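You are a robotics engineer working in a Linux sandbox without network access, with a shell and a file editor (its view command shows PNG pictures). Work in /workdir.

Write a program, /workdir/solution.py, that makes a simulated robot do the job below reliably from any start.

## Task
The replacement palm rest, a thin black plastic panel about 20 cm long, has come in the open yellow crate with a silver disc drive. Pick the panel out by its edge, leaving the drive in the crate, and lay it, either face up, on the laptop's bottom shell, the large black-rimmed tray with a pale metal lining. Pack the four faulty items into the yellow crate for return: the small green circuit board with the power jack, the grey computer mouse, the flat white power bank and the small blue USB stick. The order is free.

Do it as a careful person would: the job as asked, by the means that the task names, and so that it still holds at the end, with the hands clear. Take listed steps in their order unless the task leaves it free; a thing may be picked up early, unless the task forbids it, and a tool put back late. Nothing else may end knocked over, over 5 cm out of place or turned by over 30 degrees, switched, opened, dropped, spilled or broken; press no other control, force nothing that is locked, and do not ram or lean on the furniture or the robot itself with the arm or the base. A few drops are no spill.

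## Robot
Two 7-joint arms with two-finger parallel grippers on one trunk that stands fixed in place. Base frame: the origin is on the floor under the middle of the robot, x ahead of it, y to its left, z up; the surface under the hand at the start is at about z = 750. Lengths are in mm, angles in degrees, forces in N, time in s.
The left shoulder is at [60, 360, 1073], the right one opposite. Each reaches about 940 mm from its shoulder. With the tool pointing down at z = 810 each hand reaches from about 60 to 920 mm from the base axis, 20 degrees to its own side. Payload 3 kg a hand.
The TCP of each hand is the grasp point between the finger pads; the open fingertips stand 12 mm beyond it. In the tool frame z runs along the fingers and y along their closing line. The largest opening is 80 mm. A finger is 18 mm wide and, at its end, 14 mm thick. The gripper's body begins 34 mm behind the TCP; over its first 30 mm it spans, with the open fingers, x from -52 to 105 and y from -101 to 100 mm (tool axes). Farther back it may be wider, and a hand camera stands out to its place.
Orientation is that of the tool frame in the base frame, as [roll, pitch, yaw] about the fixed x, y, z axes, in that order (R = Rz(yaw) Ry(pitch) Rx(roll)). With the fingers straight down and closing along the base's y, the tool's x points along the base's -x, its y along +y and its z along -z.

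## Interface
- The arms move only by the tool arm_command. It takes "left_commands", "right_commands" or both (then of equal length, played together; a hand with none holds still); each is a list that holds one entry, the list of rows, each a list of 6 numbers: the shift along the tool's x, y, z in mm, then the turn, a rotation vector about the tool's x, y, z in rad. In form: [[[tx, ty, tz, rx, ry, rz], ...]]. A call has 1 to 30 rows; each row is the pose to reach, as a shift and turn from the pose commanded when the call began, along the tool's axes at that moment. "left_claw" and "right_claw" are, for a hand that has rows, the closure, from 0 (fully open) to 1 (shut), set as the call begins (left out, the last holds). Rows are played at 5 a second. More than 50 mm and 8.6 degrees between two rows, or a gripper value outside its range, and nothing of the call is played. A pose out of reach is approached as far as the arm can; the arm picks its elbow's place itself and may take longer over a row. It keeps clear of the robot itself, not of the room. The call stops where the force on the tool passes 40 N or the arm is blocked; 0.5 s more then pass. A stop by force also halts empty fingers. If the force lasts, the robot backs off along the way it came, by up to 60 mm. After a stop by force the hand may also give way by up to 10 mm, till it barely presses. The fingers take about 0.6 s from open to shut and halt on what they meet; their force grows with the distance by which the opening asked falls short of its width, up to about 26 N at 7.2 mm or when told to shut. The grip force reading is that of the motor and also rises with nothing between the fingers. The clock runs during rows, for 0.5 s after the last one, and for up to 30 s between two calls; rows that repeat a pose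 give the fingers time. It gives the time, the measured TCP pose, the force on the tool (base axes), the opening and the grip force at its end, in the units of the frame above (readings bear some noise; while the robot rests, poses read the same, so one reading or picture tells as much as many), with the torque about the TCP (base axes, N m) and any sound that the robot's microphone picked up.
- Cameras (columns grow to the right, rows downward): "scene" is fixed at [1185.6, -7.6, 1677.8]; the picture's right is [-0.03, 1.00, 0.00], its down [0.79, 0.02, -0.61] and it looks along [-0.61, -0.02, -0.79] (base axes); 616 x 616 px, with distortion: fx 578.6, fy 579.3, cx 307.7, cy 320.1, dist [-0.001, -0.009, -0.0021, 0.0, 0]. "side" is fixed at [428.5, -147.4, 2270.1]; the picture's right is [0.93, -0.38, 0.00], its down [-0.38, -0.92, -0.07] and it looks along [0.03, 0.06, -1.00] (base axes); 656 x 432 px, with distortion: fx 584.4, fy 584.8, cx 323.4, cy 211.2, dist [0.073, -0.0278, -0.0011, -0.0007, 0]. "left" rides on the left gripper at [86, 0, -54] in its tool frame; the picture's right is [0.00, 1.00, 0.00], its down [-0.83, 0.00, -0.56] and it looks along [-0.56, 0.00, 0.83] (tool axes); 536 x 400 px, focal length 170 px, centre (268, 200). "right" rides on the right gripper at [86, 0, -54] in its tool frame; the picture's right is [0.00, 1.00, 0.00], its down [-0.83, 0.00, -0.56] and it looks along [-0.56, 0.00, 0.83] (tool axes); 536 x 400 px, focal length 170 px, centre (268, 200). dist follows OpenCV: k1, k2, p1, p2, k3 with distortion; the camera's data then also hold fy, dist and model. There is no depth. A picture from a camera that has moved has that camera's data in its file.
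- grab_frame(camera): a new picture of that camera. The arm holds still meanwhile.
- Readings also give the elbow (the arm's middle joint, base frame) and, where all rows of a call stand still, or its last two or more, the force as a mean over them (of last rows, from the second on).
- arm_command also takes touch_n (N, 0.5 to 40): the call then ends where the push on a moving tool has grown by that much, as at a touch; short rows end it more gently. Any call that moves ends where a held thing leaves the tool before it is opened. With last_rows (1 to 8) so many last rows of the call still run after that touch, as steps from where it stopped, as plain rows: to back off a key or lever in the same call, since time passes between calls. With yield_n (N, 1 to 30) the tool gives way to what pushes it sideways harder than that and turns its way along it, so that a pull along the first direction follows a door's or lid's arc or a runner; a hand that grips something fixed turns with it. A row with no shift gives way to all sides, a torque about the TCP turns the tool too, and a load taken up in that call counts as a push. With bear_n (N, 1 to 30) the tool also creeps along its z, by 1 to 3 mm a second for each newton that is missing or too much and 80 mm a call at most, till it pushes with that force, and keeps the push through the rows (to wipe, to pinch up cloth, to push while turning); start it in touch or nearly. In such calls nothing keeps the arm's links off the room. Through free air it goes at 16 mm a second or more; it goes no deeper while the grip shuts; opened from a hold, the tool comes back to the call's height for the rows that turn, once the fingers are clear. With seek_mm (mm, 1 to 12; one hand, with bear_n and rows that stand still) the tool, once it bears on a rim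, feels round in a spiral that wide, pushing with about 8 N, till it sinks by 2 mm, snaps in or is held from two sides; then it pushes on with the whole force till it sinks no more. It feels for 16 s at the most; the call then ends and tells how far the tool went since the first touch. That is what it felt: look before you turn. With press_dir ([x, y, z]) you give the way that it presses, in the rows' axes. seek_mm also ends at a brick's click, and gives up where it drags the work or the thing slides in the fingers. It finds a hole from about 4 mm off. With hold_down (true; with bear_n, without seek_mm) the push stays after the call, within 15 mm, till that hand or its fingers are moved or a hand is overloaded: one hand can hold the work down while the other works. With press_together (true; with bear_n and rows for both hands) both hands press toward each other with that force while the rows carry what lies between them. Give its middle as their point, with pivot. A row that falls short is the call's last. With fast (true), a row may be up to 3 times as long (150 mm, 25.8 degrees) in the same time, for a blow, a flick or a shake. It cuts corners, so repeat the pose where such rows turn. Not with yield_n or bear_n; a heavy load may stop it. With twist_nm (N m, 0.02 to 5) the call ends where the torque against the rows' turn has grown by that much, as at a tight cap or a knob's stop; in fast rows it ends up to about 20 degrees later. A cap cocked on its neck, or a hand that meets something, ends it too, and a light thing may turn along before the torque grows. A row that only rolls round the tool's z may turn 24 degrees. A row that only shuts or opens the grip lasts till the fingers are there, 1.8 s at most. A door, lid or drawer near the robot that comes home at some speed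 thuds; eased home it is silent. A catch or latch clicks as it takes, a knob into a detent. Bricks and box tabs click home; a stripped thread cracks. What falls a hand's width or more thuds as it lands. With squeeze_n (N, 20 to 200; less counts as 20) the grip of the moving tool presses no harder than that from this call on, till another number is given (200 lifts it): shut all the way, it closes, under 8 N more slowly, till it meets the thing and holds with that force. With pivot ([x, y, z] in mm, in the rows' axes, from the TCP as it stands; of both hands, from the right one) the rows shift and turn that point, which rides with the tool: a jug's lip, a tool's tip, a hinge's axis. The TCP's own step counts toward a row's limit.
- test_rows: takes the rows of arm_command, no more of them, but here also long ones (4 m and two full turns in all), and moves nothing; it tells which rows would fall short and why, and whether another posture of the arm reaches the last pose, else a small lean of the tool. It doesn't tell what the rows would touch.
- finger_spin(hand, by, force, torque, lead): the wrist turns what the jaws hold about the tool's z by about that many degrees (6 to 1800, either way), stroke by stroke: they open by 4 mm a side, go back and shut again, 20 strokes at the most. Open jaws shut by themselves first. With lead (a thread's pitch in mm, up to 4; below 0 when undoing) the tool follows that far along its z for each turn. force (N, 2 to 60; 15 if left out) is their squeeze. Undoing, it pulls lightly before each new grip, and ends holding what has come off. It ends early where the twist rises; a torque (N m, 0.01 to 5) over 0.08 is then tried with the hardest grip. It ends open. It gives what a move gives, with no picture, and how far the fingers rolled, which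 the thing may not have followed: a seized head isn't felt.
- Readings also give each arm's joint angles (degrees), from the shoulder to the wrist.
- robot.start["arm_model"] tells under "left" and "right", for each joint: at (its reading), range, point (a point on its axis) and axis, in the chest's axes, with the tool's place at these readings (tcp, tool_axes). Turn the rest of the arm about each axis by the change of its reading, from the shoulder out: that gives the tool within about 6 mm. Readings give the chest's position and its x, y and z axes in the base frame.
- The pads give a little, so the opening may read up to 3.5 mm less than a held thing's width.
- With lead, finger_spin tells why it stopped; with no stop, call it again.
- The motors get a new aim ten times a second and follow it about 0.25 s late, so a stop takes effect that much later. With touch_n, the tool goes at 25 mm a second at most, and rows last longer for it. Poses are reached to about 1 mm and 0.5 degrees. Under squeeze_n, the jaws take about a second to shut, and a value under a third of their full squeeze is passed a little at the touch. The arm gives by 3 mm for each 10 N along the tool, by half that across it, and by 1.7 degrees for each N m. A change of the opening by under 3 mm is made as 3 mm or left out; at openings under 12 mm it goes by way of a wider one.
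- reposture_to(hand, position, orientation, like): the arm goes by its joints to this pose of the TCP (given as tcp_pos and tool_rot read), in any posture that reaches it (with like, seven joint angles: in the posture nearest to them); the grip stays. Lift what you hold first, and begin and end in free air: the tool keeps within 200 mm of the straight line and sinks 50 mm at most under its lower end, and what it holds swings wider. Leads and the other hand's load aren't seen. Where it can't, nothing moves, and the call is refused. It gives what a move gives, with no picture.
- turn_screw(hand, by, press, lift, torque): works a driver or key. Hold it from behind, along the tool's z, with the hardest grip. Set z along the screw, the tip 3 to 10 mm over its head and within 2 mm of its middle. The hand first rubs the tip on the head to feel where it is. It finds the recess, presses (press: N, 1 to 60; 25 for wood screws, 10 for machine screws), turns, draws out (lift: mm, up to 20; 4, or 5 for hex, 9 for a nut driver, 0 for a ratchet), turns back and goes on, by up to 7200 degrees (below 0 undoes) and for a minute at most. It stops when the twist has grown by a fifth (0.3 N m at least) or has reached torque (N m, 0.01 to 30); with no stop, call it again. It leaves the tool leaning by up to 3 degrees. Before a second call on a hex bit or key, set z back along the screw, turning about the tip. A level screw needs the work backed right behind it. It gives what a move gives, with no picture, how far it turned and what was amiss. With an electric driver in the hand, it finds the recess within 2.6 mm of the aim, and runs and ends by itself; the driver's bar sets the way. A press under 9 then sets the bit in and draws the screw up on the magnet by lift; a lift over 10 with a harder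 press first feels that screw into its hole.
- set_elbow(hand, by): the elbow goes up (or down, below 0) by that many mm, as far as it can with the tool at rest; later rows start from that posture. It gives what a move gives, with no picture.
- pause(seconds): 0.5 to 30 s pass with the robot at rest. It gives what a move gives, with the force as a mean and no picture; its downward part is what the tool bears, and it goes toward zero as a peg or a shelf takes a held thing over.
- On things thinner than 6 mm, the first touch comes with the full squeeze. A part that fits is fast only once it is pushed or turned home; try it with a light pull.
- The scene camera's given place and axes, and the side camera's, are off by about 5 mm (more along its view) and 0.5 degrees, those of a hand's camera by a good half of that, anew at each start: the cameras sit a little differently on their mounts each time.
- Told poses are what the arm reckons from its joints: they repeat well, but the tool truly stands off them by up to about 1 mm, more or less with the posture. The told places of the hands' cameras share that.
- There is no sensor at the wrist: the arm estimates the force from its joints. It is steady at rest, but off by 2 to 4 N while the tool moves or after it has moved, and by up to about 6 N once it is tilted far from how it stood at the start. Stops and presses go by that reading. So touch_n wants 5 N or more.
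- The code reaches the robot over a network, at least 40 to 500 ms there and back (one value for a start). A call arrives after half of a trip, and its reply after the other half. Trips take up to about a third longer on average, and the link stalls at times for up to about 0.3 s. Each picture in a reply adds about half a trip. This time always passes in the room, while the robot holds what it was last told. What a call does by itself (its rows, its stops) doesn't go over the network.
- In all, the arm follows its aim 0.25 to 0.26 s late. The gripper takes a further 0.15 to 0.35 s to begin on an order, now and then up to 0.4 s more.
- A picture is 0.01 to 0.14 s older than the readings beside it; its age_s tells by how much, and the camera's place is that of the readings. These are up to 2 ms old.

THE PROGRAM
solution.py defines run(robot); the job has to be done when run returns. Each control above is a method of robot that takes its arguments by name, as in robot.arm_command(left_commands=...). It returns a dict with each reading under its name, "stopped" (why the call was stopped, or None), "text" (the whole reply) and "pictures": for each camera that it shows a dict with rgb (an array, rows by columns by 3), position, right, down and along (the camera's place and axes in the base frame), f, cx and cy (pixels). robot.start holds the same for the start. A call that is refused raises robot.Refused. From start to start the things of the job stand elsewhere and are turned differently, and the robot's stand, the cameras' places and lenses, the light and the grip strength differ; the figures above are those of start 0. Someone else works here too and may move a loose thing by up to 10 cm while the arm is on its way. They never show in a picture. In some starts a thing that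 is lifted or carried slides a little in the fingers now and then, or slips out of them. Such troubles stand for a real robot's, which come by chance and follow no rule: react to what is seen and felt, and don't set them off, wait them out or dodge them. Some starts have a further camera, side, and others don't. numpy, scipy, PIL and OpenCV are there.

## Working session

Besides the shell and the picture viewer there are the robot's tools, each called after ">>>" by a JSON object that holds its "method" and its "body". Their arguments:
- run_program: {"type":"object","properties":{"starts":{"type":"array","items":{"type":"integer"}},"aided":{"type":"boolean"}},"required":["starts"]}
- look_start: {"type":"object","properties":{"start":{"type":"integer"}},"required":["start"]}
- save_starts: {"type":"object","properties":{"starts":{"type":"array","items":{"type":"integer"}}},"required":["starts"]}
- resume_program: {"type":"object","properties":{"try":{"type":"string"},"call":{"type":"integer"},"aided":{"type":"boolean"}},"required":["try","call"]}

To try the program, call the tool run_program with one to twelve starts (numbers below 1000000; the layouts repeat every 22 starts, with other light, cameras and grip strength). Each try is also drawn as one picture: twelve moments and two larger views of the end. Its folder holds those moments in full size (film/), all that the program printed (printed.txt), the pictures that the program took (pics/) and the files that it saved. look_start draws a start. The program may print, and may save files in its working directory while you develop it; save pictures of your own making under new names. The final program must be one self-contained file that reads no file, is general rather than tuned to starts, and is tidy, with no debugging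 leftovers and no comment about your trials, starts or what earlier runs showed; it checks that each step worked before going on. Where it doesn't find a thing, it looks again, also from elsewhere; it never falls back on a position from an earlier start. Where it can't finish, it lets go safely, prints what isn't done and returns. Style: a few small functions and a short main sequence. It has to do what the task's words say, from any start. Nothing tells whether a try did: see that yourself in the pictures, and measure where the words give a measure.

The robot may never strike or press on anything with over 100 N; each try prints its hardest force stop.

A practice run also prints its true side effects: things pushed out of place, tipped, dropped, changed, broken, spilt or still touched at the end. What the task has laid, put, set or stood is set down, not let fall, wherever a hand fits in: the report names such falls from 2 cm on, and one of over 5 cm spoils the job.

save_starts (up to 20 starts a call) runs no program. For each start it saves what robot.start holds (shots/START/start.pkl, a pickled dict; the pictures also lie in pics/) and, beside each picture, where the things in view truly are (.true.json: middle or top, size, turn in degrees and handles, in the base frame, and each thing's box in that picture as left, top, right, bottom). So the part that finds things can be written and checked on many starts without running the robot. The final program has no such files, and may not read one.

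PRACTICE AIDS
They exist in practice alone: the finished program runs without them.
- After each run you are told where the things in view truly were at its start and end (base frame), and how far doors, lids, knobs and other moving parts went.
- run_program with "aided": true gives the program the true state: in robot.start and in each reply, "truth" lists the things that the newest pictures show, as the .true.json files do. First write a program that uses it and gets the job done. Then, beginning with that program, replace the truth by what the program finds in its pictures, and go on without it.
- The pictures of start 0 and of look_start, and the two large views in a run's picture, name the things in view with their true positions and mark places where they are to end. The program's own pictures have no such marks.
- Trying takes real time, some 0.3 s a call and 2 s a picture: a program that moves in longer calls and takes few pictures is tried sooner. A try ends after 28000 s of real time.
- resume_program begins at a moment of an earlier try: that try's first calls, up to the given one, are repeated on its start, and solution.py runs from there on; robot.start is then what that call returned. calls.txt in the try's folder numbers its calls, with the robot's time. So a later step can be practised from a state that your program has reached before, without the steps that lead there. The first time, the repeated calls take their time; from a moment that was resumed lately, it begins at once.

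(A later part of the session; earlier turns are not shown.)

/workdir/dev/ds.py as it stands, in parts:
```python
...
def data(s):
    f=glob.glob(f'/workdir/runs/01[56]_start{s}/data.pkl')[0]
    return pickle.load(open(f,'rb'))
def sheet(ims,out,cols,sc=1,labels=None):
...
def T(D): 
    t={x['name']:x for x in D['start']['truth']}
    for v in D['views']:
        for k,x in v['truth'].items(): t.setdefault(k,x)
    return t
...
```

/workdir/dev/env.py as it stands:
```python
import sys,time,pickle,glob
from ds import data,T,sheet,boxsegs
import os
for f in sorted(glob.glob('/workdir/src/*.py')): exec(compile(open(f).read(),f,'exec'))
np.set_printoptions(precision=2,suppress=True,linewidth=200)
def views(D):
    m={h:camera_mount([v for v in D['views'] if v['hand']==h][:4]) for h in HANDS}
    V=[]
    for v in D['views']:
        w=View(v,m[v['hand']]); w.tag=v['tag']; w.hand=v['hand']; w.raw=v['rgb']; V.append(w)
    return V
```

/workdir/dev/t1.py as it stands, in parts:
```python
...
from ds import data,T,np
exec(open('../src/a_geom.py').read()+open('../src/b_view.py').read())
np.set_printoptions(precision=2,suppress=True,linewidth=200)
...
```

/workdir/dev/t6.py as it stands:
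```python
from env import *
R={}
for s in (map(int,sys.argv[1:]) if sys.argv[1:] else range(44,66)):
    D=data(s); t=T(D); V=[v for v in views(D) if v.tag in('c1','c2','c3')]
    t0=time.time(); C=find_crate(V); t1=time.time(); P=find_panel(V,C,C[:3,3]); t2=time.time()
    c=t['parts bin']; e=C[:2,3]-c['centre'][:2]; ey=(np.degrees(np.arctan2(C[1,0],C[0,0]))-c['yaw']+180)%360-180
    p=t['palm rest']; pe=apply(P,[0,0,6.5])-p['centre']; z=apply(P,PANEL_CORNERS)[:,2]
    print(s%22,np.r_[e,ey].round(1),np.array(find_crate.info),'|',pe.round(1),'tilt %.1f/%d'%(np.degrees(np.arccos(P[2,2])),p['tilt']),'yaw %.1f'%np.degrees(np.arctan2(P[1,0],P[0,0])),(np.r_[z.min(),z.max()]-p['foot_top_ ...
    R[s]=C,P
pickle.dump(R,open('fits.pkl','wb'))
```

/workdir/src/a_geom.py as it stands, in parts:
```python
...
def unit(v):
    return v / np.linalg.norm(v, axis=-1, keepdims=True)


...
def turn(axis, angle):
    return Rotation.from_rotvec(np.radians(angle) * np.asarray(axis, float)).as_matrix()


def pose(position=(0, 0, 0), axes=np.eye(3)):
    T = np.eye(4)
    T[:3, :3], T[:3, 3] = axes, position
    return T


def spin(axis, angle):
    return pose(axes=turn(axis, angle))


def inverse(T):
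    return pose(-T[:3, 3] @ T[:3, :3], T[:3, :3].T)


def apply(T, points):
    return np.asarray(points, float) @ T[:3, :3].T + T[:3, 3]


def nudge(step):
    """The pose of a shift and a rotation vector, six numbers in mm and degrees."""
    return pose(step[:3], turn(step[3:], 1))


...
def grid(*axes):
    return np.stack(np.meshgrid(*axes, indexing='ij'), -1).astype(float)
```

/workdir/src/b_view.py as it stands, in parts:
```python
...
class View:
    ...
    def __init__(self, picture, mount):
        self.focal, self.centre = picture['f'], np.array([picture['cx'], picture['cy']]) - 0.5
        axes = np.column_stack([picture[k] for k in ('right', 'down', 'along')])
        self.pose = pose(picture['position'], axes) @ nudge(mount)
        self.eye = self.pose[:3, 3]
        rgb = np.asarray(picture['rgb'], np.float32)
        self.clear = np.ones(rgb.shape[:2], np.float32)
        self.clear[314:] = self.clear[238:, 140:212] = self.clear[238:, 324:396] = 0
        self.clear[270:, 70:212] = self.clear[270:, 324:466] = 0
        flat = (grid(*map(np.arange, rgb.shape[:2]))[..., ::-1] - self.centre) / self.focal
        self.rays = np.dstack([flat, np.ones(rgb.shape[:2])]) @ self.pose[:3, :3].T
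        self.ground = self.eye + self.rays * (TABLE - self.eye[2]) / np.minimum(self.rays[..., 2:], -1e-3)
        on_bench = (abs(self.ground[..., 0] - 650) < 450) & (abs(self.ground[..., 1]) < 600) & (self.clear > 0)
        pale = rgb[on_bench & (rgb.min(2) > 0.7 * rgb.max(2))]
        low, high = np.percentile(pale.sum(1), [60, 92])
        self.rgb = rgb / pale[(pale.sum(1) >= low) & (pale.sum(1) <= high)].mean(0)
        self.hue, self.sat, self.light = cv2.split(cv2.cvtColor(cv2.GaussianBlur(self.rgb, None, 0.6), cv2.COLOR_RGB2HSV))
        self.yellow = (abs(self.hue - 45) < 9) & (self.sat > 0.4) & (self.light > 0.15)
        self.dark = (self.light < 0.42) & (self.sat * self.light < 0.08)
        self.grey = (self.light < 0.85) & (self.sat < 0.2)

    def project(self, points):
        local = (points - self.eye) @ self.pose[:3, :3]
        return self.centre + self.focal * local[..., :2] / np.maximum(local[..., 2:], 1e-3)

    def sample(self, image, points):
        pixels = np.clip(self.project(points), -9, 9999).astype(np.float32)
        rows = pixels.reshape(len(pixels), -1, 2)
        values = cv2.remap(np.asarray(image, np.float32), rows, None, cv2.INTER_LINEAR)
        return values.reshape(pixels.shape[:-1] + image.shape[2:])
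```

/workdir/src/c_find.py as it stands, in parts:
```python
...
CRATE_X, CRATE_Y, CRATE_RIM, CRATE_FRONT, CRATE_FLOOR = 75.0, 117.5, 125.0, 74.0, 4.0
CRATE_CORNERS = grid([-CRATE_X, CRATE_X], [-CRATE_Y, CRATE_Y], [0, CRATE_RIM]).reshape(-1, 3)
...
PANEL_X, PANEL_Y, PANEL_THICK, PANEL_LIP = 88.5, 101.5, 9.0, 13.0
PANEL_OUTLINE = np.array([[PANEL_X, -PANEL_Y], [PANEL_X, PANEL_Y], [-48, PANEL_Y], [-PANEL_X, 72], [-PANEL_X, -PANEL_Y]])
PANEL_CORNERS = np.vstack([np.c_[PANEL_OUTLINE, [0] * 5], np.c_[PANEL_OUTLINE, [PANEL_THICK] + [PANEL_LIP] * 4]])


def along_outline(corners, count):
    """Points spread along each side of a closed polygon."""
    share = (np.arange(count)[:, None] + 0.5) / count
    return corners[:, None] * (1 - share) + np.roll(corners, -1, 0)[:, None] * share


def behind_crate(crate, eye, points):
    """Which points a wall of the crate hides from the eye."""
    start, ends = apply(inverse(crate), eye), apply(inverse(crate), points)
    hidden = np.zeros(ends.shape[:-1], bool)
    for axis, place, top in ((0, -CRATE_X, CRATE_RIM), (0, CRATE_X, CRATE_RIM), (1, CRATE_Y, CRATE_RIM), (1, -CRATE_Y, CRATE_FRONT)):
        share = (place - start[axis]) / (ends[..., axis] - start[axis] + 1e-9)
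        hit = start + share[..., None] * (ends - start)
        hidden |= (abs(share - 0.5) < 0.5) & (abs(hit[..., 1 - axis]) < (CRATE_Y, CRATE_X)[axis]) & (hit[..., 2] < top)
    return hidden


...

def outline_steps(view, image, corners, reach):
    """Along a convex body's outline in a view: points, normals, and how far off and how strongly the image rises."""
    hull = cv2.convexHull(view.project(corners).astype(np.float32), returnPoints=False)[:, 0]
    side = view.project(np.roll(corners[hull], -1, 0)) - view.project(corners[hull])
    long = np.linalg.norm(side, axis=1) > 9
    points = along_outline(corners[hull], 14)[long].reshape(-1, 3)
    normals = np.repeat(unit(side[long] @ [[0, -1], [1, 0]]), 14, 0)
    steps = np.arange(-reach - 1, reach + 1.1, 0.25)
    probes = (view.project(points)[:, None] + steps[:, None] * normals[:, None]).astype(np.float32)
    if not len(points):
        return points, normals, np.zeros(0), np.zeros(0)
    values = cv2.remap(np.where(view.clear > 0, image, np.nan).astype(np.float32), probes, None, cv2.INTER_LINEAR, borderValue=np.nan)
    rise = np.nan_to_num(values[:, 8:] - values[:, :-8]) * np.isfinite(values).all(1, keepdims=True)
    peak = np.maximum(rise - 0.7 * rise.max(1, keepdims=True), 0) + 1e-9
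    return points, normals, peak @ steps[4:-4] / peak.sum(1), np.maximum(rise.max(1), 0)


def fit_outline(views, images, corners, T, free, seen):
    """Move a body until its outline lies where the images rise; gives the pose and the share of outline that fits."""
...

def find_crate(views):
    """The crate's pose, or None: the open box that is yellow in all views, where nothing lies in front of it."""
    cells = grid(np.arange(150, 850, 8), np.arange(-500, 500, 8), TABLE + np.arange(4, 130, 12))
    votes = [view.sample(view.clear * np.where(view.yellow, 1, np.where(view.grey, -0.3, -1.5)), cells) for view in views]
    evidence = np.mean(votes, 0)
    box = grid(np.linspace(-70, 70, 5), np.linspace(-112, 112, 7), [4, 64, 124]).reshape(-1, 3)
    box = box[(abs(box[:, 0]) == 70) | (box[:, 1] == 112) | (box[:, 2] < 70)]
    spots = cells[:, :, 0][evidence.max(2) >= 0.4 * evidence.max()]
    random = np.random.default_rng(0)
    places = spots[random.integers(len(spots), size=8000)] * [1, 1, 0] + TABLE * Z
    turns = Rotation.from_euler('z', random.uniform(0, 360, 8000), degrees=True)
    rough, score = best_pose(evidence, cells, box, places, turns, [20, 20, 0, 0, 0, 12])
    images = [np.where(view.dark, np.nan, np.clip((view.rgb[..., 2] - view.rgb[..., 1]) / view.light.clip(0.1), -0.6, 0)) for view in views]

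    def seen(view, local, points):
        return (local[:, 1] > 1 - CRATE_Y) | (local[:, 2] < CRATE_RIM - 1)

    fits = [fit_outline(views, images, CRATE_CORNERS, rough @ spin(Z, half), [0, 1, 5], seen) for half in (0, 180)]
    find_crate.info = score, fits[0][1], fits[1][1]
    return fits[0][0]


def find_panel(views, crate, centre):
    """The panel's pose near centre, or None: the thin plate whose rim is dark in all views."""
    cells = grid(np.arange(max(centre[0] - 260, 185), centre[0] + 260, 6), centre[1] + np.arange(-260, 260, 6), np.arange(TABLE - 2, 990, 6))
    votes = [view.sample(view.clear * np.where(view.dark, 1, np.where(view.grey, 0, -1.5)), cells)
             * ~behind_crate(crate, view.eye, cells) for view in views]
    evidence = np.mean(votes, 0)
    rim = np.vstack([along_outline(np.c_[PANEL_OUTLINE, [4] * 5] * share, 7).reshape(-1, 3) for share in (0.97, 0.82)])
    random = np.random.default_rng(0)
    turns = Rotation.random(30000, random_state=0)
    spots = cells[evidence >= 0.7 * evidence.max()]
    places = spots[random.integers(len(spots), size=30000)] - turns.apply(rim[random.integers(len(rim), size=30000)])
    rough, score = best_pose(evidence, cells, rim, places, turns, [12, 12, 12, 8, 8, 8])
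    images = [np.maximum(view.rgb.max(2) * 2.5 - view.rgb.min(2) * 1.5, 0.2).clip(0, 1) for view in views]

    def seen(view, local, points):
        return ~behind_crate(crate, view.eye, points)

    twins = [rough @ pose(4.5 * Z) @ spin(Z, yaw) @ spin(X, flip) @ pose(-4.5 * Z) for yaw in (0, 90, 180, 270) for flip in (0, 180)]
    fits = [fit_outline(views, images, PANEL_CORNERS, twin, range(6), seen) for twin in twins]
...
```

```bash
cd /workdir && python - <<'E'
s=open('src/c_find.py').read()
a=s.index('def behind_crate'); b=s.index('def outline_steps')
s=s[:a]+'''def face_points(corner, across, along, counts):
    """Points spread over a rectangle, each with its share of the area as a vector along the normal."""
    shares = grid(*[(np.arange(n) + 0.5) / n for n in counts]).reshape(-1, 2)
    return np.c_[corner + shares @ [across, along], np.tile(np.cross(across, along) / len(shares), (len(shares), 1))]


def crate_depth(crate, view):
    """For each pixel, the depth at which its ray first meets a wall of the crate."""
    start, rays = apply(inverse(crate), view.eye), view.rays @ crate[:3, :3]
    depth = np.full(rays.shape[:2], 1e4)
    for axis, place, top in ((0, -CRATE_X, CRATE_RIM), (0, CRATE_X, CRATE_RIM), (1, CRATE_Y, CRATE_RIM), (1, -CRATE_Y, CRATE_FRONT)):
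        far = (place - start[axis]) / (rays[..., axis] + 1e-9)
        hit = start + far[..., None] * rays
        meets = (far > 0) & (abs(hit[..., 1 - axis]) < (CRATE_Y, CRATE_X)[axis]) & (abs(hit[..., 2] - top / 2) < top / 2)
        depth = np.where(meets, np.minimum(far, depth), depth)
    return depth


def best_pose(views, votes, depths, faces, places, turns, spread):
    """Starting from many guesses, the pose whose faces cover the most votes in all views, unless something is nearer."""
    random = np.random.default_rng(0)
    for scale in np.geomspace(1, 0.08, 12):
        axes = turns.as_matrix().transpose(0, 2, 1).astype(np.float32)
        points, areas = places[:, None] + faces[:, :3] @ axes, faces[:, 3:] @ axes
        score = 0
        for view, vote, depth in zip(views, votes, depths):
            far = np.maximum((points - view.eye) @ view.pose[:3, 2], 50)
            pixels = np.maximum(np.einsum('ijk,ijk->ij', areas, points - view.eye), 0) * view.focal ** 2 / far ** 3
            cast, limit = view.sample(np.dstack([vote * view.clear, depth]), points).transpose(2, 0, 1)
            score = score + (cast * pixels * (far < limit + 5)).sum(1) / len(views)
        best = np.argsort(-score)[:max(10, int(150 * scale))]
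        found = pose(places[best[0]], turns[best[0]].as_matrix())
        parents = np.resize(best, 1200)
        steps = random.normal(size=(1200, 6)) * spread * scale * (np.arange(1200) >= len(best))[:, None]
        places, turns = places[parents] + steps[:, :3], Rotation.from_rotvec(steps[:, 3:], degrees=True) * turns[parents]
    return found, score.max()


'''+s[b:]
s=s.replace("side[long] @ [[0, -1], [1, 0]]","side[long] @ [[0, -1], [1, 0]]")
a=s.index('def find_crate')
s=s[:a]+'''def find_crate(views):
    """The crate's pose, or None: the open box that covers the yellow in all views."""
    across, along, low = 2 * CRATE_X * X, 2 * CRATE_Y * Y, CRATE_CORNERS[0]
    faces = np.vstack([face_points(low, along, across, (6, 4)), face_points(low, CRATE_RIM * Z, along, (4, 6)),
                       face_points(low + across, along, CRATE_RIM * Z, (6, 4)), face_points(low, across, CRATE_FRONT * Z, (4, 3)),
                       face_points(low + along, CRATE_RIM * Z, across, (4, 4))])
    votes = [cv2.GaussianBlur(np.where(view.yellow, 1, np.where(view.grey, -0.05, -0.7)), None, 2) for view in views]
    random = np.random.default_rng(0)
    places = random.uniform([200, -400, TABLE], [750, 400, TABLE], (6000, 3))
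    turns = Rotation.from_euler('z', random.uniform(0, 360, 6000), degrees=True)
    rough, score = best_pose(views, votes, [view.clear + 1e4 for view in views], faces, places, turns, [20, 20, 0, 0, 0, 12])
    images = [np.where(view.dark, np.nan, np.clip((view.rgb[..., 2] - view.rgb[..., 1]) / view.light.clip(0.1), -0.6, 0)) for view in views]

    def seen(view, local, points):
        return (local[:, 1] > 1 - CRATE_Y) | (local[:, 2] < CRATE_RIM - 1)

    fits = [fit_outline(views, images, CRATE_CORNERS, rough @ spin(Z, half), [0, 1, 5], seen) for half in (0, 180)]
    find_crate.info = score, fits[0][1], fits[1][1]
    find_crate.rough = rough
    return fits[0][0]


def bench_edge(views):
    """The x of the bench's near edge."""
    xs = np.arange(170, 600, 3)
    mat = np.any([view.sample(view.clear * (view.light > 0.55) * (view.sat < 0.1), grid(xs, np.arange(-450, 300, 10), [TABLE])[:, :, 0]) > 0.5 for view in views], 0).mean(1)
    return xs[np.argmax(mat > 0.6 * mat.max())]


def find_panel(views, crate, shell):
    """The panel's pose, or None: the thin plate that covers the dark in front of the bench and the crate."""
    edge, depths, votes = bench_edge(views), [crate_depth(crate, view) for view in views], []
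    for view, depth in zip(views, depths):
        on_shell = np.all(abs(apply(inverse(shell), view.ground)[..., :2]) < [210, 160], 2)
        telling = (view.ground[..., 0] > edge) & ~on_shell | (depth < 1e4)
        votes.append(cv2.GaussianBlur(np.where(view.dark, 1.0 * telling, np.where(view.grey, 0, -0.5)), None, 1.5))
    face = face_points([-PANEL_X, -PANEL_Y, 4.5], 2 * PANEL_X * X, 2 * PANEL_Y * Y, (9, 9))
    face = face[(abs(face[:, :2]).max(1) > 50) & (face[:, 1] - face[:, 0] < 160)]
    random = np.random.default_rng(0)
    places = random.uniform(crate[:3, 3] + [-170, -170, 50], crate[:3, 3] + [170, 170, 140], (12000, 3))
    rough, score = best_pose(views, votes, depths, np.vstack([face, face * [1, 1, 1, -1, -1, -1]]), places,
                             Rotation.random(12000, random_state=0), [14, 14, 14, 10, 10, 10])
    images = [np.maximum(view.rgb.max(2) * 2.5 - view.rgb.min(2) * 1.5, 0.2).clip(0, 1) for view in views]

    def seen(view, local, points):
        return (points - view.eye) @ view.pose[:3, 2] < view.sample(depths[views.index(view)], points)

    twins = [rough @ pose(4.5 * Z) @ spin(Z, yaw) @ spin(X, flip) @ pose(-4.5 * Z) for yaw in (0, 90, 180, 270) for flip in (0, 180)]
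    fits = [fit_outline(views, images, PANEL_CORNERS, twin, range(6), seen) for twin in twins]
    find_panel.info = score, np.array(sorted(f[1] for f in fits))[::-1][:3], np.argmax([f[1] for f in fits])
    find_panel.rough = rough
    return max(fits, key=lambda fit: fit[1])[0]

'''
open('src/c_find.py','w').write(s)
E
cat >> dev/env.py <<'E'
def draw(v,items,c,r=100,s=3):
    u=v.project(np.asarray(c,float)).round(); M=np.array([[s,0,-(u[0]-r)*s],[0,s,-(u[1]-r)*s]],float)
    im=cv2.warpAffine(np.clip(v.rgb*210,0,255).astype(np.uint8),M,(2*r*s,2*r*s),flags=cv2.INTER_CUBIC)
    for pts,col in items:
        p=(v.project(pts)-u+r)*s; h=cv2.convexHull(p.astype(np.float32))
        cv2.polylines(im,[(h*16).astype(np.int32)],True,col,1,cv2.LINE_AA,4)
    return im
def shellT(t): return pose([*t['laptop bottom shell']['centre'][:2],785],turn(Z,90))
E
cd dev && sed -i 's/find_panel(V,C,C\[:3,3\])/find_panel(V,C,shellT(t))/' t6.py && python t6.py; python -c "
import cv2,numpy as np
p=np.array([[0,0],[1,0],[1,1],[0,1]],np.float32); h=cv2.convexHull(p,returnPoints=False)[:,0]; print(p[h], (np.roll(p[h],-1,0)-p[h])@[[0,-1],[1,0]])"
```

```text
0 [-1.4 -0.5 -0.7] [3156.67    0.18    0.13] | [ 1.9 -9.  -0.7] tilt 5.0/0 yaw 0.6 [-10.2   7.8] 4812.15 [0.22 0.21 0.19] 0 0.6 1.3
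1 [-0.5  1.9  0.5] [8723.86    0.2     0.17] | [ 0.5  0.6 -2.7] tilt 49.1/48 yaw 10.2 [ 3.8 -5.6] 3651.98 [0.37 0.29 0.27] 0 0.6 1.3
2 [ 30.9 -53.4   2.7] [2330.46    0.05    0.03] | [ 0.  -4.   0.6] tilt 177.8/0 yaw 0.6 [-4.   4.3] 4957.87 [0.18 0.14 0.14] 1 0.6 1.3
3 [-1.9 -0.1  0.7] [4205.76    0.11    0.14] | [-0.8 -2.3 -3. ] tilt 174.3/0 yaw -177.8 [-12.6   7.4] 5522.12 [0.14 0.13 0.12] 5 0.6 1.4
4 [1.1 1.3 0.6] [4195.22    0.2     0.12] | [ 1.7 -2.1 -0.6] tilt 177.5/0 yaw 0.5 [-6.8  4.7] 5596.86 [0.22 0.21 0.19] 1 0.7 1.3
5 [-3.7  1.1  1.4] [1349.89    0.07    0.08] | [ 1.  -3.1 -1.3] tilt 176.9/0 yaw 1.2 [-8.8  5.3] 4709.10 [0.2  0.16 0.14] 1 0.7 1.3
6 [ 169.7  -12.7 -171.2] [1880.01    0.02    0.02] | [ 1.6 -7.6  0. ] tilt 174.8/0 yaw 1.3 [-12.5  11.5] 5117.97 [0.18 0.18 0.17] 1 0.7 1.3
7 [ 1.4  9.7 -1.8] [2818.16    0.06    0.07] | [-0.2  0.  -1.4] tilt 179.2/0 yaw 0.2 [-3.8 -0.1] 4774.25 [0.36 0.29 0.25] 1 0.6 1.3
8 [-2.   2.  -0.3] [1767.48    0.1     0.11] | [ 1.4 -0.7 -0.6] tilt 179.1/0 yaw 0.7 [-3.1  0.9] 5044.29 [0.22 0.16 0.14] 1 0.6 1.3
9 [ 0.9  2.7 -1.4] [2436.06    0.11    0.07] | [-0.9 -0.4 -1.1] tilt 178.5/0 yaw 0.6 [-5.   1.9] 4588.49 [0.28 0.21 0.14] 1 0.6 1.3
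10 [-2.5  2.3 -1.4] [8946.3     0.16    0.12] | [-21.7   7.5  -0.8] tilt 108.5/84 yaw -161.5 [ 0.7 -2.3] 952.35 [0.12 0.11 0.1 ] 2 0.7 1.4
11 [-1.5  1.7 -0.1] [3938.37    0.2     0.11] | [ 1.4  2.3 -1.2] tilt 56.0/54 yaw 1.4 [-3.5  1.1] 2431.38 [0.24 0.22 0.22] 0 0.7 1.4
12 [-2.8  1.9  0.4] [5456.47    0.15    0.15] | [ 4.5 -2.4  1.5] tilt 59.1/62 yaw 93.8 [ 13.7 -10.6] 2157.63 [0.15 0.15 0.14] 2 0.7 1.2
13 [-6.3 -4.5 -0.9] [537.48   0.07   0.09] | [-0.2 -9.  -1.4] tilt 175.5/0 yaw 1.6 [-11.7   7.9] 4539.18 [0.19 0.17 0.16] 1 0.6 1.3
14 [-0.8  2.   0.3] [775.19   0.19   0.15] | [ 1.1 -3.9 -0.2] tilt 175.7/0 yaw 1.5 [-10.7   9.4] 5303.34 [0.2  0.16 0.15] 1 0.7 1.3
15 [0.8 1.9 0.1] [9041.54    0.21    0.14] | [-2.6 -0.8  3.7] tilt 122.0/63 yaw 0.6 [4.2 3.2] 3064.48 [0.19 0.16 0.15] 1 0.7 1.4
16 [ 0.6 -1.2 -0.2] [8546.75    0.17    0.08] | [-13.9  -5.9   9.8] tilt 50.6/63 yaw 14.5 [18.   0.8] 2871.84 [0.17 0.17 0.14] 0 0.7 1.2
17 [-2.1 -0.5 -0. ] [1867.75    0.14    0.08] | [ 4.8 -6.3 -2. ] tilt 5.6/0 yaw 1.0 [-13.3   7.9] 4729.46 [0.2  0.19 0.17] 0 0.6 1.3
18 [ 2.2  4.8 -2.3] [1778.93    0.07    0.06] | [-0.6 -8.3  1.4] tilt 6.4/0 yaw 0.9 [-13.5  15.4] 5593.27 [0.16 0.16 0.14] 0 0.6 1.4
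19 [-1.8 -1.6 -0.3] [8231.22    0.14    0.11] | [-16.2   2.8  -6.4] tilt 120.3/67 yaw -98.1 [-14.2   1. ] 2357.62 [0.22 0.22 0.21] 2 0.7 1.4
20 [ -0.4 -16.1   0.4] [1811.46    0.07    0.07] | [ 0.3 -1.  -0.8] tilt 178.3/0 yaw 0.7 [-5.3  2.7] 4848.57 [0.31 0.22 0.17] 1 0.7 1.4
21 [152.    5.4 179.9] [2521.62    0.03    0.03] | [-0.1 -0.7 -1.4] tilt 0.8/0 yaw 0.4 [-3.7 -0.1] 4908.91 [0.29 0.27 0.24] 0 0.6 1.5
[[0. 0.]
 [1. 0.]
 [1. 1.]
 [0. 1.]] [[ 0. -1.]
 [ 1.  0.]
 [ 0.  1.]
 [-1.  0.]]
```

```bash
cd /workdir/dev && cat > t7.py <<'E'
from env import *
ims=[]
for s in map(int,sys.argv[1:]):
    D=data(44+s); t=T(D); V=[v for v in views(D) if v.tag in('c1','c2','c3')]
    C=find_crate(V); P=find_panel(V,C,shellT(t))
    for v in V: ims.append(draw(v,[(apply(find_crate.rough,CRATE_CORNERS),(0,0,255)),(apply(C,CRATE_CORNERS),(0,255,255)),(apply(find_panel.rough,PANEL_CORNERS),(255,0,255)),(apply(P,PANEL_CORNERS),(255,0,0))],np.r_[t['parts bin']['centre'][:2],850],105,1.5 if 0 else 2)[20:-40,50:-50])
    if len(sys.argv)<4:
      for v in V: ims.append(cv2.resize((np.dstack([v.yellow,v.grey,v.dark])*255*v.clear[...,None]).astype(np.uint8)[100:310,170:366],(320,360)))
sheet(ims,'a',6)
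E
python t7.py 0 6
```

```text
(no output)
```

View /workdir/v/a.png

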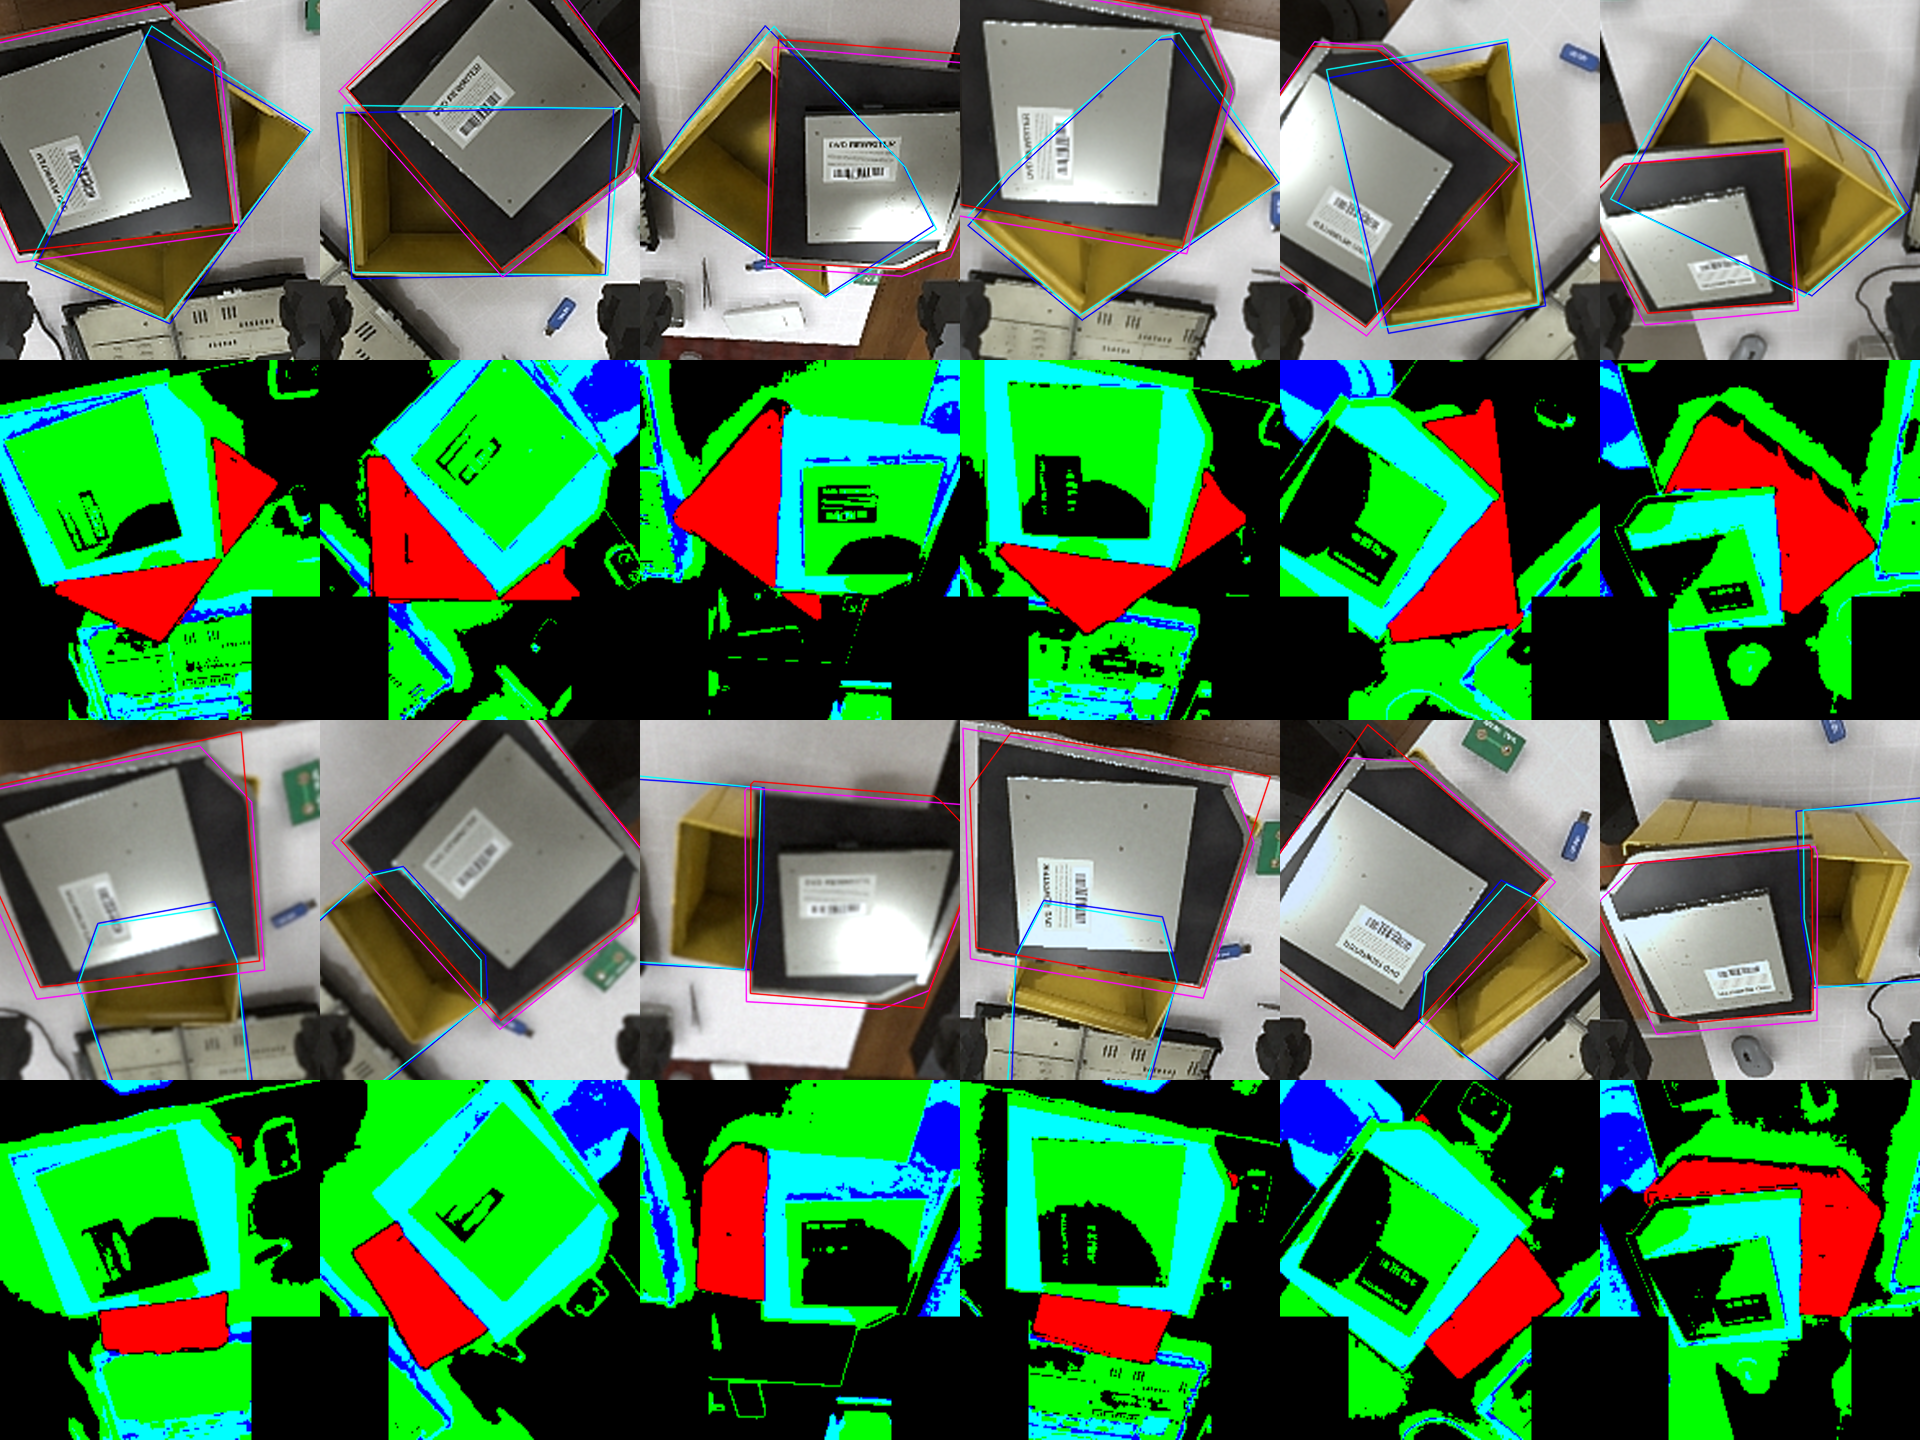

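```bash
cd /workdir && python - <<'E'
s=open('src/b_view.py').read()
s=s.replace("""        self.grey = (self.light < 0.85) & (self.sat < 0.2)
""","""        self.grey = (self.light < 0.85) & (self.sat < 0.2) | self.dark
        rimmed = ndimage.binary_fill_holes(cv2.morphologyEx(self.dark.astype(np.uint8), cv2.MORPH_CLOSE, np.ones((13, 13))))
        self.framed = rimmed & (self.sat < 0.2) | self.dark
""")
open('src/b_view.py','w').write(s)
s=open('src/c_find.py').read()
s=s.replace("""    shares = grid(*[(np.arange(n) + 0.5) / n for n in counts]).reshape(-1, 2)
    return np.c_[corner + shares @ [across, along], np.tile(np.cross(across, along) / len(shares), (len(shares), 1))]
""","""    places, weights = (grid(*pair).reshape(-1, 2) for pair in zip(*map(np.polynomial.legendre.leggauss, counts)))
    return np.c_[corner + (places + 1) / 2 @ [across, along], np.outer(weights.prod(1) / 4, np.cross(across, along))]
""")
a=s.index('def outline_steps'); b=s.index('def find_crate')
s=s[:a]+'''def silhouette(view, corners):
    """The edges that bound a convex body in a view, as pairs of corners."""
    hull = cv2.convexHull(view.project(corners).astype(np.float32), returnPoints=False)[:, 0]
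    return np.c_[hull, np.roll(hull, -1)]


def edge_steps(view, image, ends, reach):
    """Along straight edges: points, their normals in the picture, and how far off and how strongly the image changes."""
    share = (np.arange(14)[:, None] + 0.5) / 14
    points = (ends[:, :1] * (1 - share) + ends[:, 1:] * share).reshape(-1, 3)
    side = np.repeat(view.project(ends[:, 1]) - view.project(ends[:, 0]), 14, 0)
    normals = unit(side @ [[0, -1], [1, 0]] + 1e-9)
    steps = np.arange(-reach - 1, reach + 1.1, 0.25)
    probes = (view.project(points)[:, None] + steps[:, None] * normals[:, None]).astype(np.float32)
    values = cv2.remap(np.dstack([view.clear, image]).astype(np.float32), probes, None, cv2.INTER_LINEAR)
    change = np.linalg.norm(values[:, 8:, 1:] - values[:, :-8, 1:], axis=2)
    peak = np.maximum(change - 0.7 * change.max(1, keepdims=True), 0) + 1e-9
    strength = np.clip(change.max(1) / 0.2 - 0.3, 0, 1) * (values[..., 0].min(1) > 0.9)
    return points, normals, peak @ steps[4:-4] / peak.sum(1), strength * np.minimum(np.linalg.norm(side, axis=1) / 70, 1)


def fit_edges(views, images, edges, T, free, depths):
    """Move a body until its edges lie on those in the images; gives the pose and how much edge then fits per view."""
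    moves = np.eye(6)[free]
    for reach in (4, 3, 2, 2, 1.5, 1.5):
        slopes, gaps, weights = [], [], []
        for view, image, depth in zip(views, images, depths):
            points, normals, gap, strength = edge_steps(view, image, apply(T, edges(view, T)), reach)
            shifts = [view.project(apply(T @ nudge(move) @ inverse(T), points)) - view.project(points) for move in moves]
            slopes.append((np.array(shifts) * normals).sum(2).T)
            gaps.append(gap)
            weights.append(strength * ((points - view.eye) @ view.pose[:3, 2] < view.sample(depth, points)))
        slope, gap, weight = map(np.concatenate, (slopes, gaps, weights))
        weight = weight / (1 + (gap / (0.6 * reach)) ** 2) ** 2
        T = T @ nudge(np.linalg.solve(slope.T * weight @ slope + 0.05 * np.eye(len(free)), slope.T * weight @ gap) @ moves)
    return T, weight.sum() / len(views)


def crate_edges(view, T):
    ends = CRATE_CORNERS[silhouette(view, apply(T, CRATE_CORNERS))]
    return ends[~np.all((ends[..., 1] < 0) & (ends[..., 2] > 0), 1)]


def panel_edges(view, T):
    ends = PANEL_CORNERS[silhouette(view, apply(T, PANEL_CORNERS))]
    facing = unit(apply(inverse(T), view.eye))[2] > 0.4
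    return np.vstack([ends, PANEL_LIP_EDGES]) if facing else ends


'''+s[b:]
s=s.replace('''def along_outline(corners, count):
    """Points spread along each side of a closed polygon."""
    share = (np.arange(count)[:, None] + 0.5) / count
    return corners[:, None] * (1 - share) + np.roll(corners, -1, 0)[:, None] * share


''','')
s=s.replace("[PANEL_THICK] + [PANEL_LIP] * 4]])\n","[PANEL_THICK] + [PANEL_LIP] * 4]])\nPANEL_LIP_EDGES = np.array([[[85, 94.5, 12], [-45, 94.5, 12]], [[-78, 30, 12], [-78, -100, 12]]])\n")
s=s.replace("np.where(view.yellow, 1, np.where(view.grey, -0.05, -0.7)), None, 2)","np.where(view.yellow, 1, np.where(view.framed, 0, -0.4)), None, 2)")
a=s.index('    images = [np.where(view.dark, np.nan'); b=s.index('    find_crate.info')
s=s[:a]+'''    images = [1.5 * np.clip((view.rgb[..., 1] - view.rgb[..., 2]) / view.light.clip(0.1), 0, 0.6) for view in views]
    depths = [1e4 * cv2.erode(1.0 - view.framed, np.ones((5, 5))) for view in views]
    fits = [fit_edges(views, images, crate_edges, rough @ spin(Z, half), [0, 1, 5], depths) for half in (0, 180)]
'''+s[b:]
a=s.index('        votes.append(cv2.G'); b=s.index('    random = np.random.default_rng(0)\n    places = random.uniform(crate')
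s=s[:a]+'''        votes.append(cv2.GaussianBlur(np.where(view.framed, telling * (0.3 + 0.7 * view.dark), np.where(view.grey, -0.1, -0.6)), None, 1.5))
    faces = np.vstack([face_points([-PANEL_X, -PANEL_Y, PANEL_THICK], 2 * PANEL_X * X, 2 * PANEL_Y * Y, (9, 9)),
                       face_points([-78, -PANEL_Y, 0], 196 * Y, 166.5 * X, (9, 9))])
    faces = faces[faces[:, 1] - faces[:, 0] < 150]
'''+s[b:]
s=s.replace("np.vstack([face, face * [1, 1, 1, -1, -1, -1]])","faces")
a=s.index('    images = [np.maximum(view.rgb.max(2)'); b=s.index('    twins =')
s=s[:a]+"    images = [np.sqrt(view.rgb) for view in views]\n"+s[b:]
s=s.replace("fit_outline(views, images, PANEL_CORNERS, twin, range(6), seen)","fit_edges(views, images, panel_edges, twin, range(6), depths)")
open('src/c_find.py','w').write(s)
E
cd dev; python t6.py
```

```text
0 [ 7.   9.4 -0.5] [2999.09    7.69    2.96] | [ 0.7  0.3 -1.1] tilt 179.7/0 yaw -179.7 [-1.7 -1. ] 3674.97 [28.33 16.89 14.39] 5 0.8 2.3
1 [-0.7  1.8  0.4] [8661.18   18.4    14.88] | [-3.3  8.4  9.8] tilt 42.0/48 yaw 9.9 [24.5 -0.9] 4829.45 [17.74 16.67 14.35] 1 0.7 2.1
2 [ 1.1  0.7 -0.1] [2780.69   13.5     9.6 ] | [-3.3  0.7 18.2] tilt 4.8/0 yaw -0.3 [ 7.6 26.9] 4833.65 [21.55 18.45 17.6 ] 0 0.7 2.1
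3 [-2.  -1.1  0.9] [4402.78   13.09   12.15] | [8.6 1.1 0.2] tilt 0.8/0 yaw -179.6 [-1.9 -0.3] 4026.00 [24.02 20.65 16.79] 1 0.6 2.0
4 [0.5 1.  0.1] [4443.85   19.57   10.16] | [ 1.5  2.2 10.6] tilt 1.2/0 yaw -0.0 [ 7.5 12.8] 5795.70 [26.15 25.26 24.17] 5 0.7 2.1
5 [-3.8  1.   1.3] [1685.76    6.78    7.76] | [-1.1  0.4  5.6] tilt 174.4/0 yaw -179.0 [-5.3 15.5] 4408.93 [17.64 16.93 16.71] 5 0.7 2.2
6 [ 143.7  -23.  -178.5] [1915.92    2.72    2.84] | [-4.7  2.8 13.8] tilt 1.9/0 yaw 2.3 [10.1 16.5] 3857.19 [15.03 12.2  11.85] 0 0.8 2.1
7 [-44.8 -28.4 -90.5] [3600.38    6.88    1.76] | [-5.4  1.9 13.6] tilt 7.1/0 yaw 3.3 [-1.1 26.4] 5010.87 [18.58 15.66 15.2 ] 0 0.8 2.2
8 [-2.4  1.2  0. ] [2296.14    7.6     8.17] | [-2.3  0.1  8.3] tilt 174.1/0 yaw -178.9 [-0.4 18.9] 4672.99 [17.31 16.8  15.66] 5 0.7 2.2
9 [-0.2  2.4 -0.8] [2130.09   12.03    7.28] | [2.1 0.6 8.4] tilt 5.1/0 yaw -1.7 [-1.8 17.2] 3627.39 [24.08 16.34 16.2 ] 5 0.7 2.1
10 [-2.9  2.3 -1. ] [8836.12   19.6    14.3 ] | [-15.9 -10.6   2.9] tilt 72.5/84 yaw 12.9 [3.9 1.9] 1079.05 [10.28  9.56  7.53] 4 0.7 2.1
11 [-1.6  1.8 -0.2] [4375.11   20.07   11.72] | [ 0.6 19.6  7.4] tilt 63.3/54 yaw 1.7 [-2.1 16.8] 3174.13 [16.   15.96 14.78] 6 0.8 2.1
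12 [-1.9  2.1  0.1] [5771.07   14.28   14.4 ] | [22.3 23.3 10.4] tilt 69.9/62 yaw -106.0 [ 5.  15.7] 2769.43 [11.2  10.4  10.19] 0 0.7 2.1
13 [-3.5 -3.8 -0.4] [753.43   7.27   8.58] | [-8.4  1.3 12.6] tilt 3.8/0 yaw 3.5 [ 4.7 19.5] 4020.45 [16.24 14.44 12.65] 0 0.7 2.2
14 [-0.8  2.   0.2] [1497.03   15.29   12.03] | [-6.3  2.3 21. ] tilt 0.9/0 yaw -179.2 [18.9 22. ] 4476.84 [16.36 16.09 10.71] 4 0.7 2.2
15 [0.8 1.8 0.2] [8904.71   21.15   14.19] | [-8.1 -0.5  7.6] tilt 54.7/63 yaw 0.8 [12.   1.5] 3931.38 [17.9  17.65 16.58] 1 0.7 2.2
16 [ 0.3 -1.2 -0.3] [8124.67   18.33   10.01] | [-19.1  -0.9  14.2] tilt 46.8/63 yaw 15.2 [24.6  3.2] 3395.27 [15.5  14.78 14.66] 0 0.8 2.3
17 [-3.  -0.8  0.1] [1923.46   15.89    9.66] | [-5.3  1.4  3.9] tilt 175.5/0 yaw -177.8 [-3.  12.2] 4444.42 [18.96 17.63 14.65] 5 0.7 2.2
18 [ 1.4 -2.9  1.1] [2250.25    8.01    8.27] | [-2.7  1.   7.5] tilt 176.0/0 yaw -178.6 [ 0.1 14.2] 5117.34 [16.08 14.42 13.66] 5 0.7 2.3
19 [-1.8 -1.3 -0.1] [8208.08   14.23   10.5 ] | [-15.1   2.4   8.3] tilt 56.4/67 yaw -9.7 [14.3  1.3] 2787.03 [17.88 17.66 17.34] 1 0.8 2.5
20 [  0.3  14.6 179. ] [1884.2     8.45    7.1 ] | [-3.8  1.5 11.1] tilt 5.3/0 yaw 2.4 [ 1. 20.] 3866.58 [19.15 19.11 18.82] 0 0.7 2.1
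21 [ 38.7   2.5 178.3] [2640.08    3.84    4.07] | [-7.1 -0.3  4. ] tilt 174.8/0 yaw 3.9 [-6.6 15.3] 4605.96 [13.22 12.35 12.02] 1 0.7 2.1
```

```bash
cd /workdir/dev && cat > t8.py <<'E'
from env import *
S={};S2={}
for s in range(44,66):
    D=data(s); t=T(D); V=[v for v in views(D) if v.tag in('c1','c2','c3')]
    c=t['parts bin']; C=pose([*c['centre'][:2],750],turn(Z,c['yaw']))
    for k,v in enumerate(V):
        im=1.5*np.clip((v.rgb[...,1]-v.rgb[...,2])/v.light.clip(.1),0,.6); ok=cv2.erode(1.0-v.framed,np.ones((5,5)))
        for e in crate_edges(v,C):
            p,n,g,w=edge_steps(v,im,apply(C,e[None]),4); w=w*v.sample(ok,p)
            if w.sum()>4: S.setdefault(tuple(sorted(map(tuple,e.tolist()))),[]).append(np.median(g[w>.3*w.max()])*np.median((p-v.eye)@v.pose[:3,2])/170)
        if t['palm rest']['tilt']==0:
            P=pose([*t['palm rest']['centre'][:2],875])
            for e in panel_edges(v,P):
                p,n,g,w=edge_steps(v,np.sqrt(v.rgb),apply(P,e[None]),2)
                if w.sum()>3: S2.setdefault(tuple(sorted(map(tuple,e.tolist()))),[]).append(np.median(g[w>.3*w.max()])*np.median((p-v.eye)@v.pose[:3,2])/170)
for A in(S,S2):
  for k,a in sorted(A.items()): print(k,len(a),np.percentile(a,[10,50,90]))
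E
python t8.py
```

```text
((-75.0, -117.5, 0.0), (-75.0, -117.5, 125.0)) 13 [-6.7  -5.04 -1.26]
((-75.0, -117.5, 0.0), (-75.0, 117.5, 0.0)) 8 [-6.1  -3.55 -2.43]
((-75.0, -117.5, 0.0), (75.0, -117.5, 0.0)) 11 [-3.   -2.45  0.47]
((-75.0, -117.5, 125.0), (-75.0, 117.5, 125.0)) 55 [-3.02 -1.12  1.04]
((-75.0, 117.5, 0.0), (-75.0, 117.5, 125.0)) 12 [-5.62 -4.33 -0.71]
((-75.0, 117.5, 0.0), (75.0, 117.5, 0.0)) 13 [-4.66 -2.01  0.33]
((-75.0, 117.5, 125.0), (75.0, 117.5, 125.0)) 79 [-2.87 -1.21  0.8 ]
((75.0, -117.5, 0.0), (75.0, -117.5, 125.0)) 15 [-6.18 -4.21 -2.42]
((75.0, -117.5, 0.0), (75.0, 117.5, 0.0)) 12 [-4.1  -3.21 -1.48]
((75.0, -117.5, 125.0), (75.0, 117.5, 125.0)) 77 [-3.33 -1.7   0.34]
((75.0, 117.5, 0.0), (75.0, 117.5, 125.0)) 12 [-6.14 -5.29 -2.95]
((-88.5, -101.5, 0.0), (-88.5, 72.0, 0.0)) 14 [-1.64 -0.22  0.71]
((-88.5, -101.5, 0.0), (88.5, -101.5, 0.0)) 22 [-1.63 -0.24  0.88]
((-88.5, -101.5, 13.0), (-88.5, 72.0, 13.0)) 76 [-1.84 -0.04  1.65]
((-88.5, -101.5, 13.0), (88.5, -101.5, 9.0)) 68 [-1.92 -0.07  1.37]
((-88.5, 72.0, 0.0), (-48.0, 101.5, 0.0)) 6 [-3.02 -2.29 -1.4 ]
((-88.5, 72.0, 13.0), (-48.0, 101.5, 13.0)) 70 [-2.73 -2.18 -0.8 ]
((-78.0, -100.0, 12.0), (-78.0, 30.0, 12.0)) 90 [-2.36 -0.54  0.91]
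((-48.0, 101.5, 0.0), (88.5, 101.5, 0.0)) 14 [-2.25 -0.86  0.24]
((-48.0, 101.5, 13.0), (88.5, 101.5, 13.0)) 74 [-2.85 -0.68  0.77]
((-45.0, 94.5, 12.0), (85.0, 94.5, 12.0)) 89 [-1.55  0.15  1.57]
((88.5, -101.5, 0.0), (88.5, 101.5, 0.0)) 2 [1.28 1.52 1.76]
((88.5, -101.5, 9.0), (88.5, 101.5, 13.0)) 88 [-1.65 -0.29  1.55]
```

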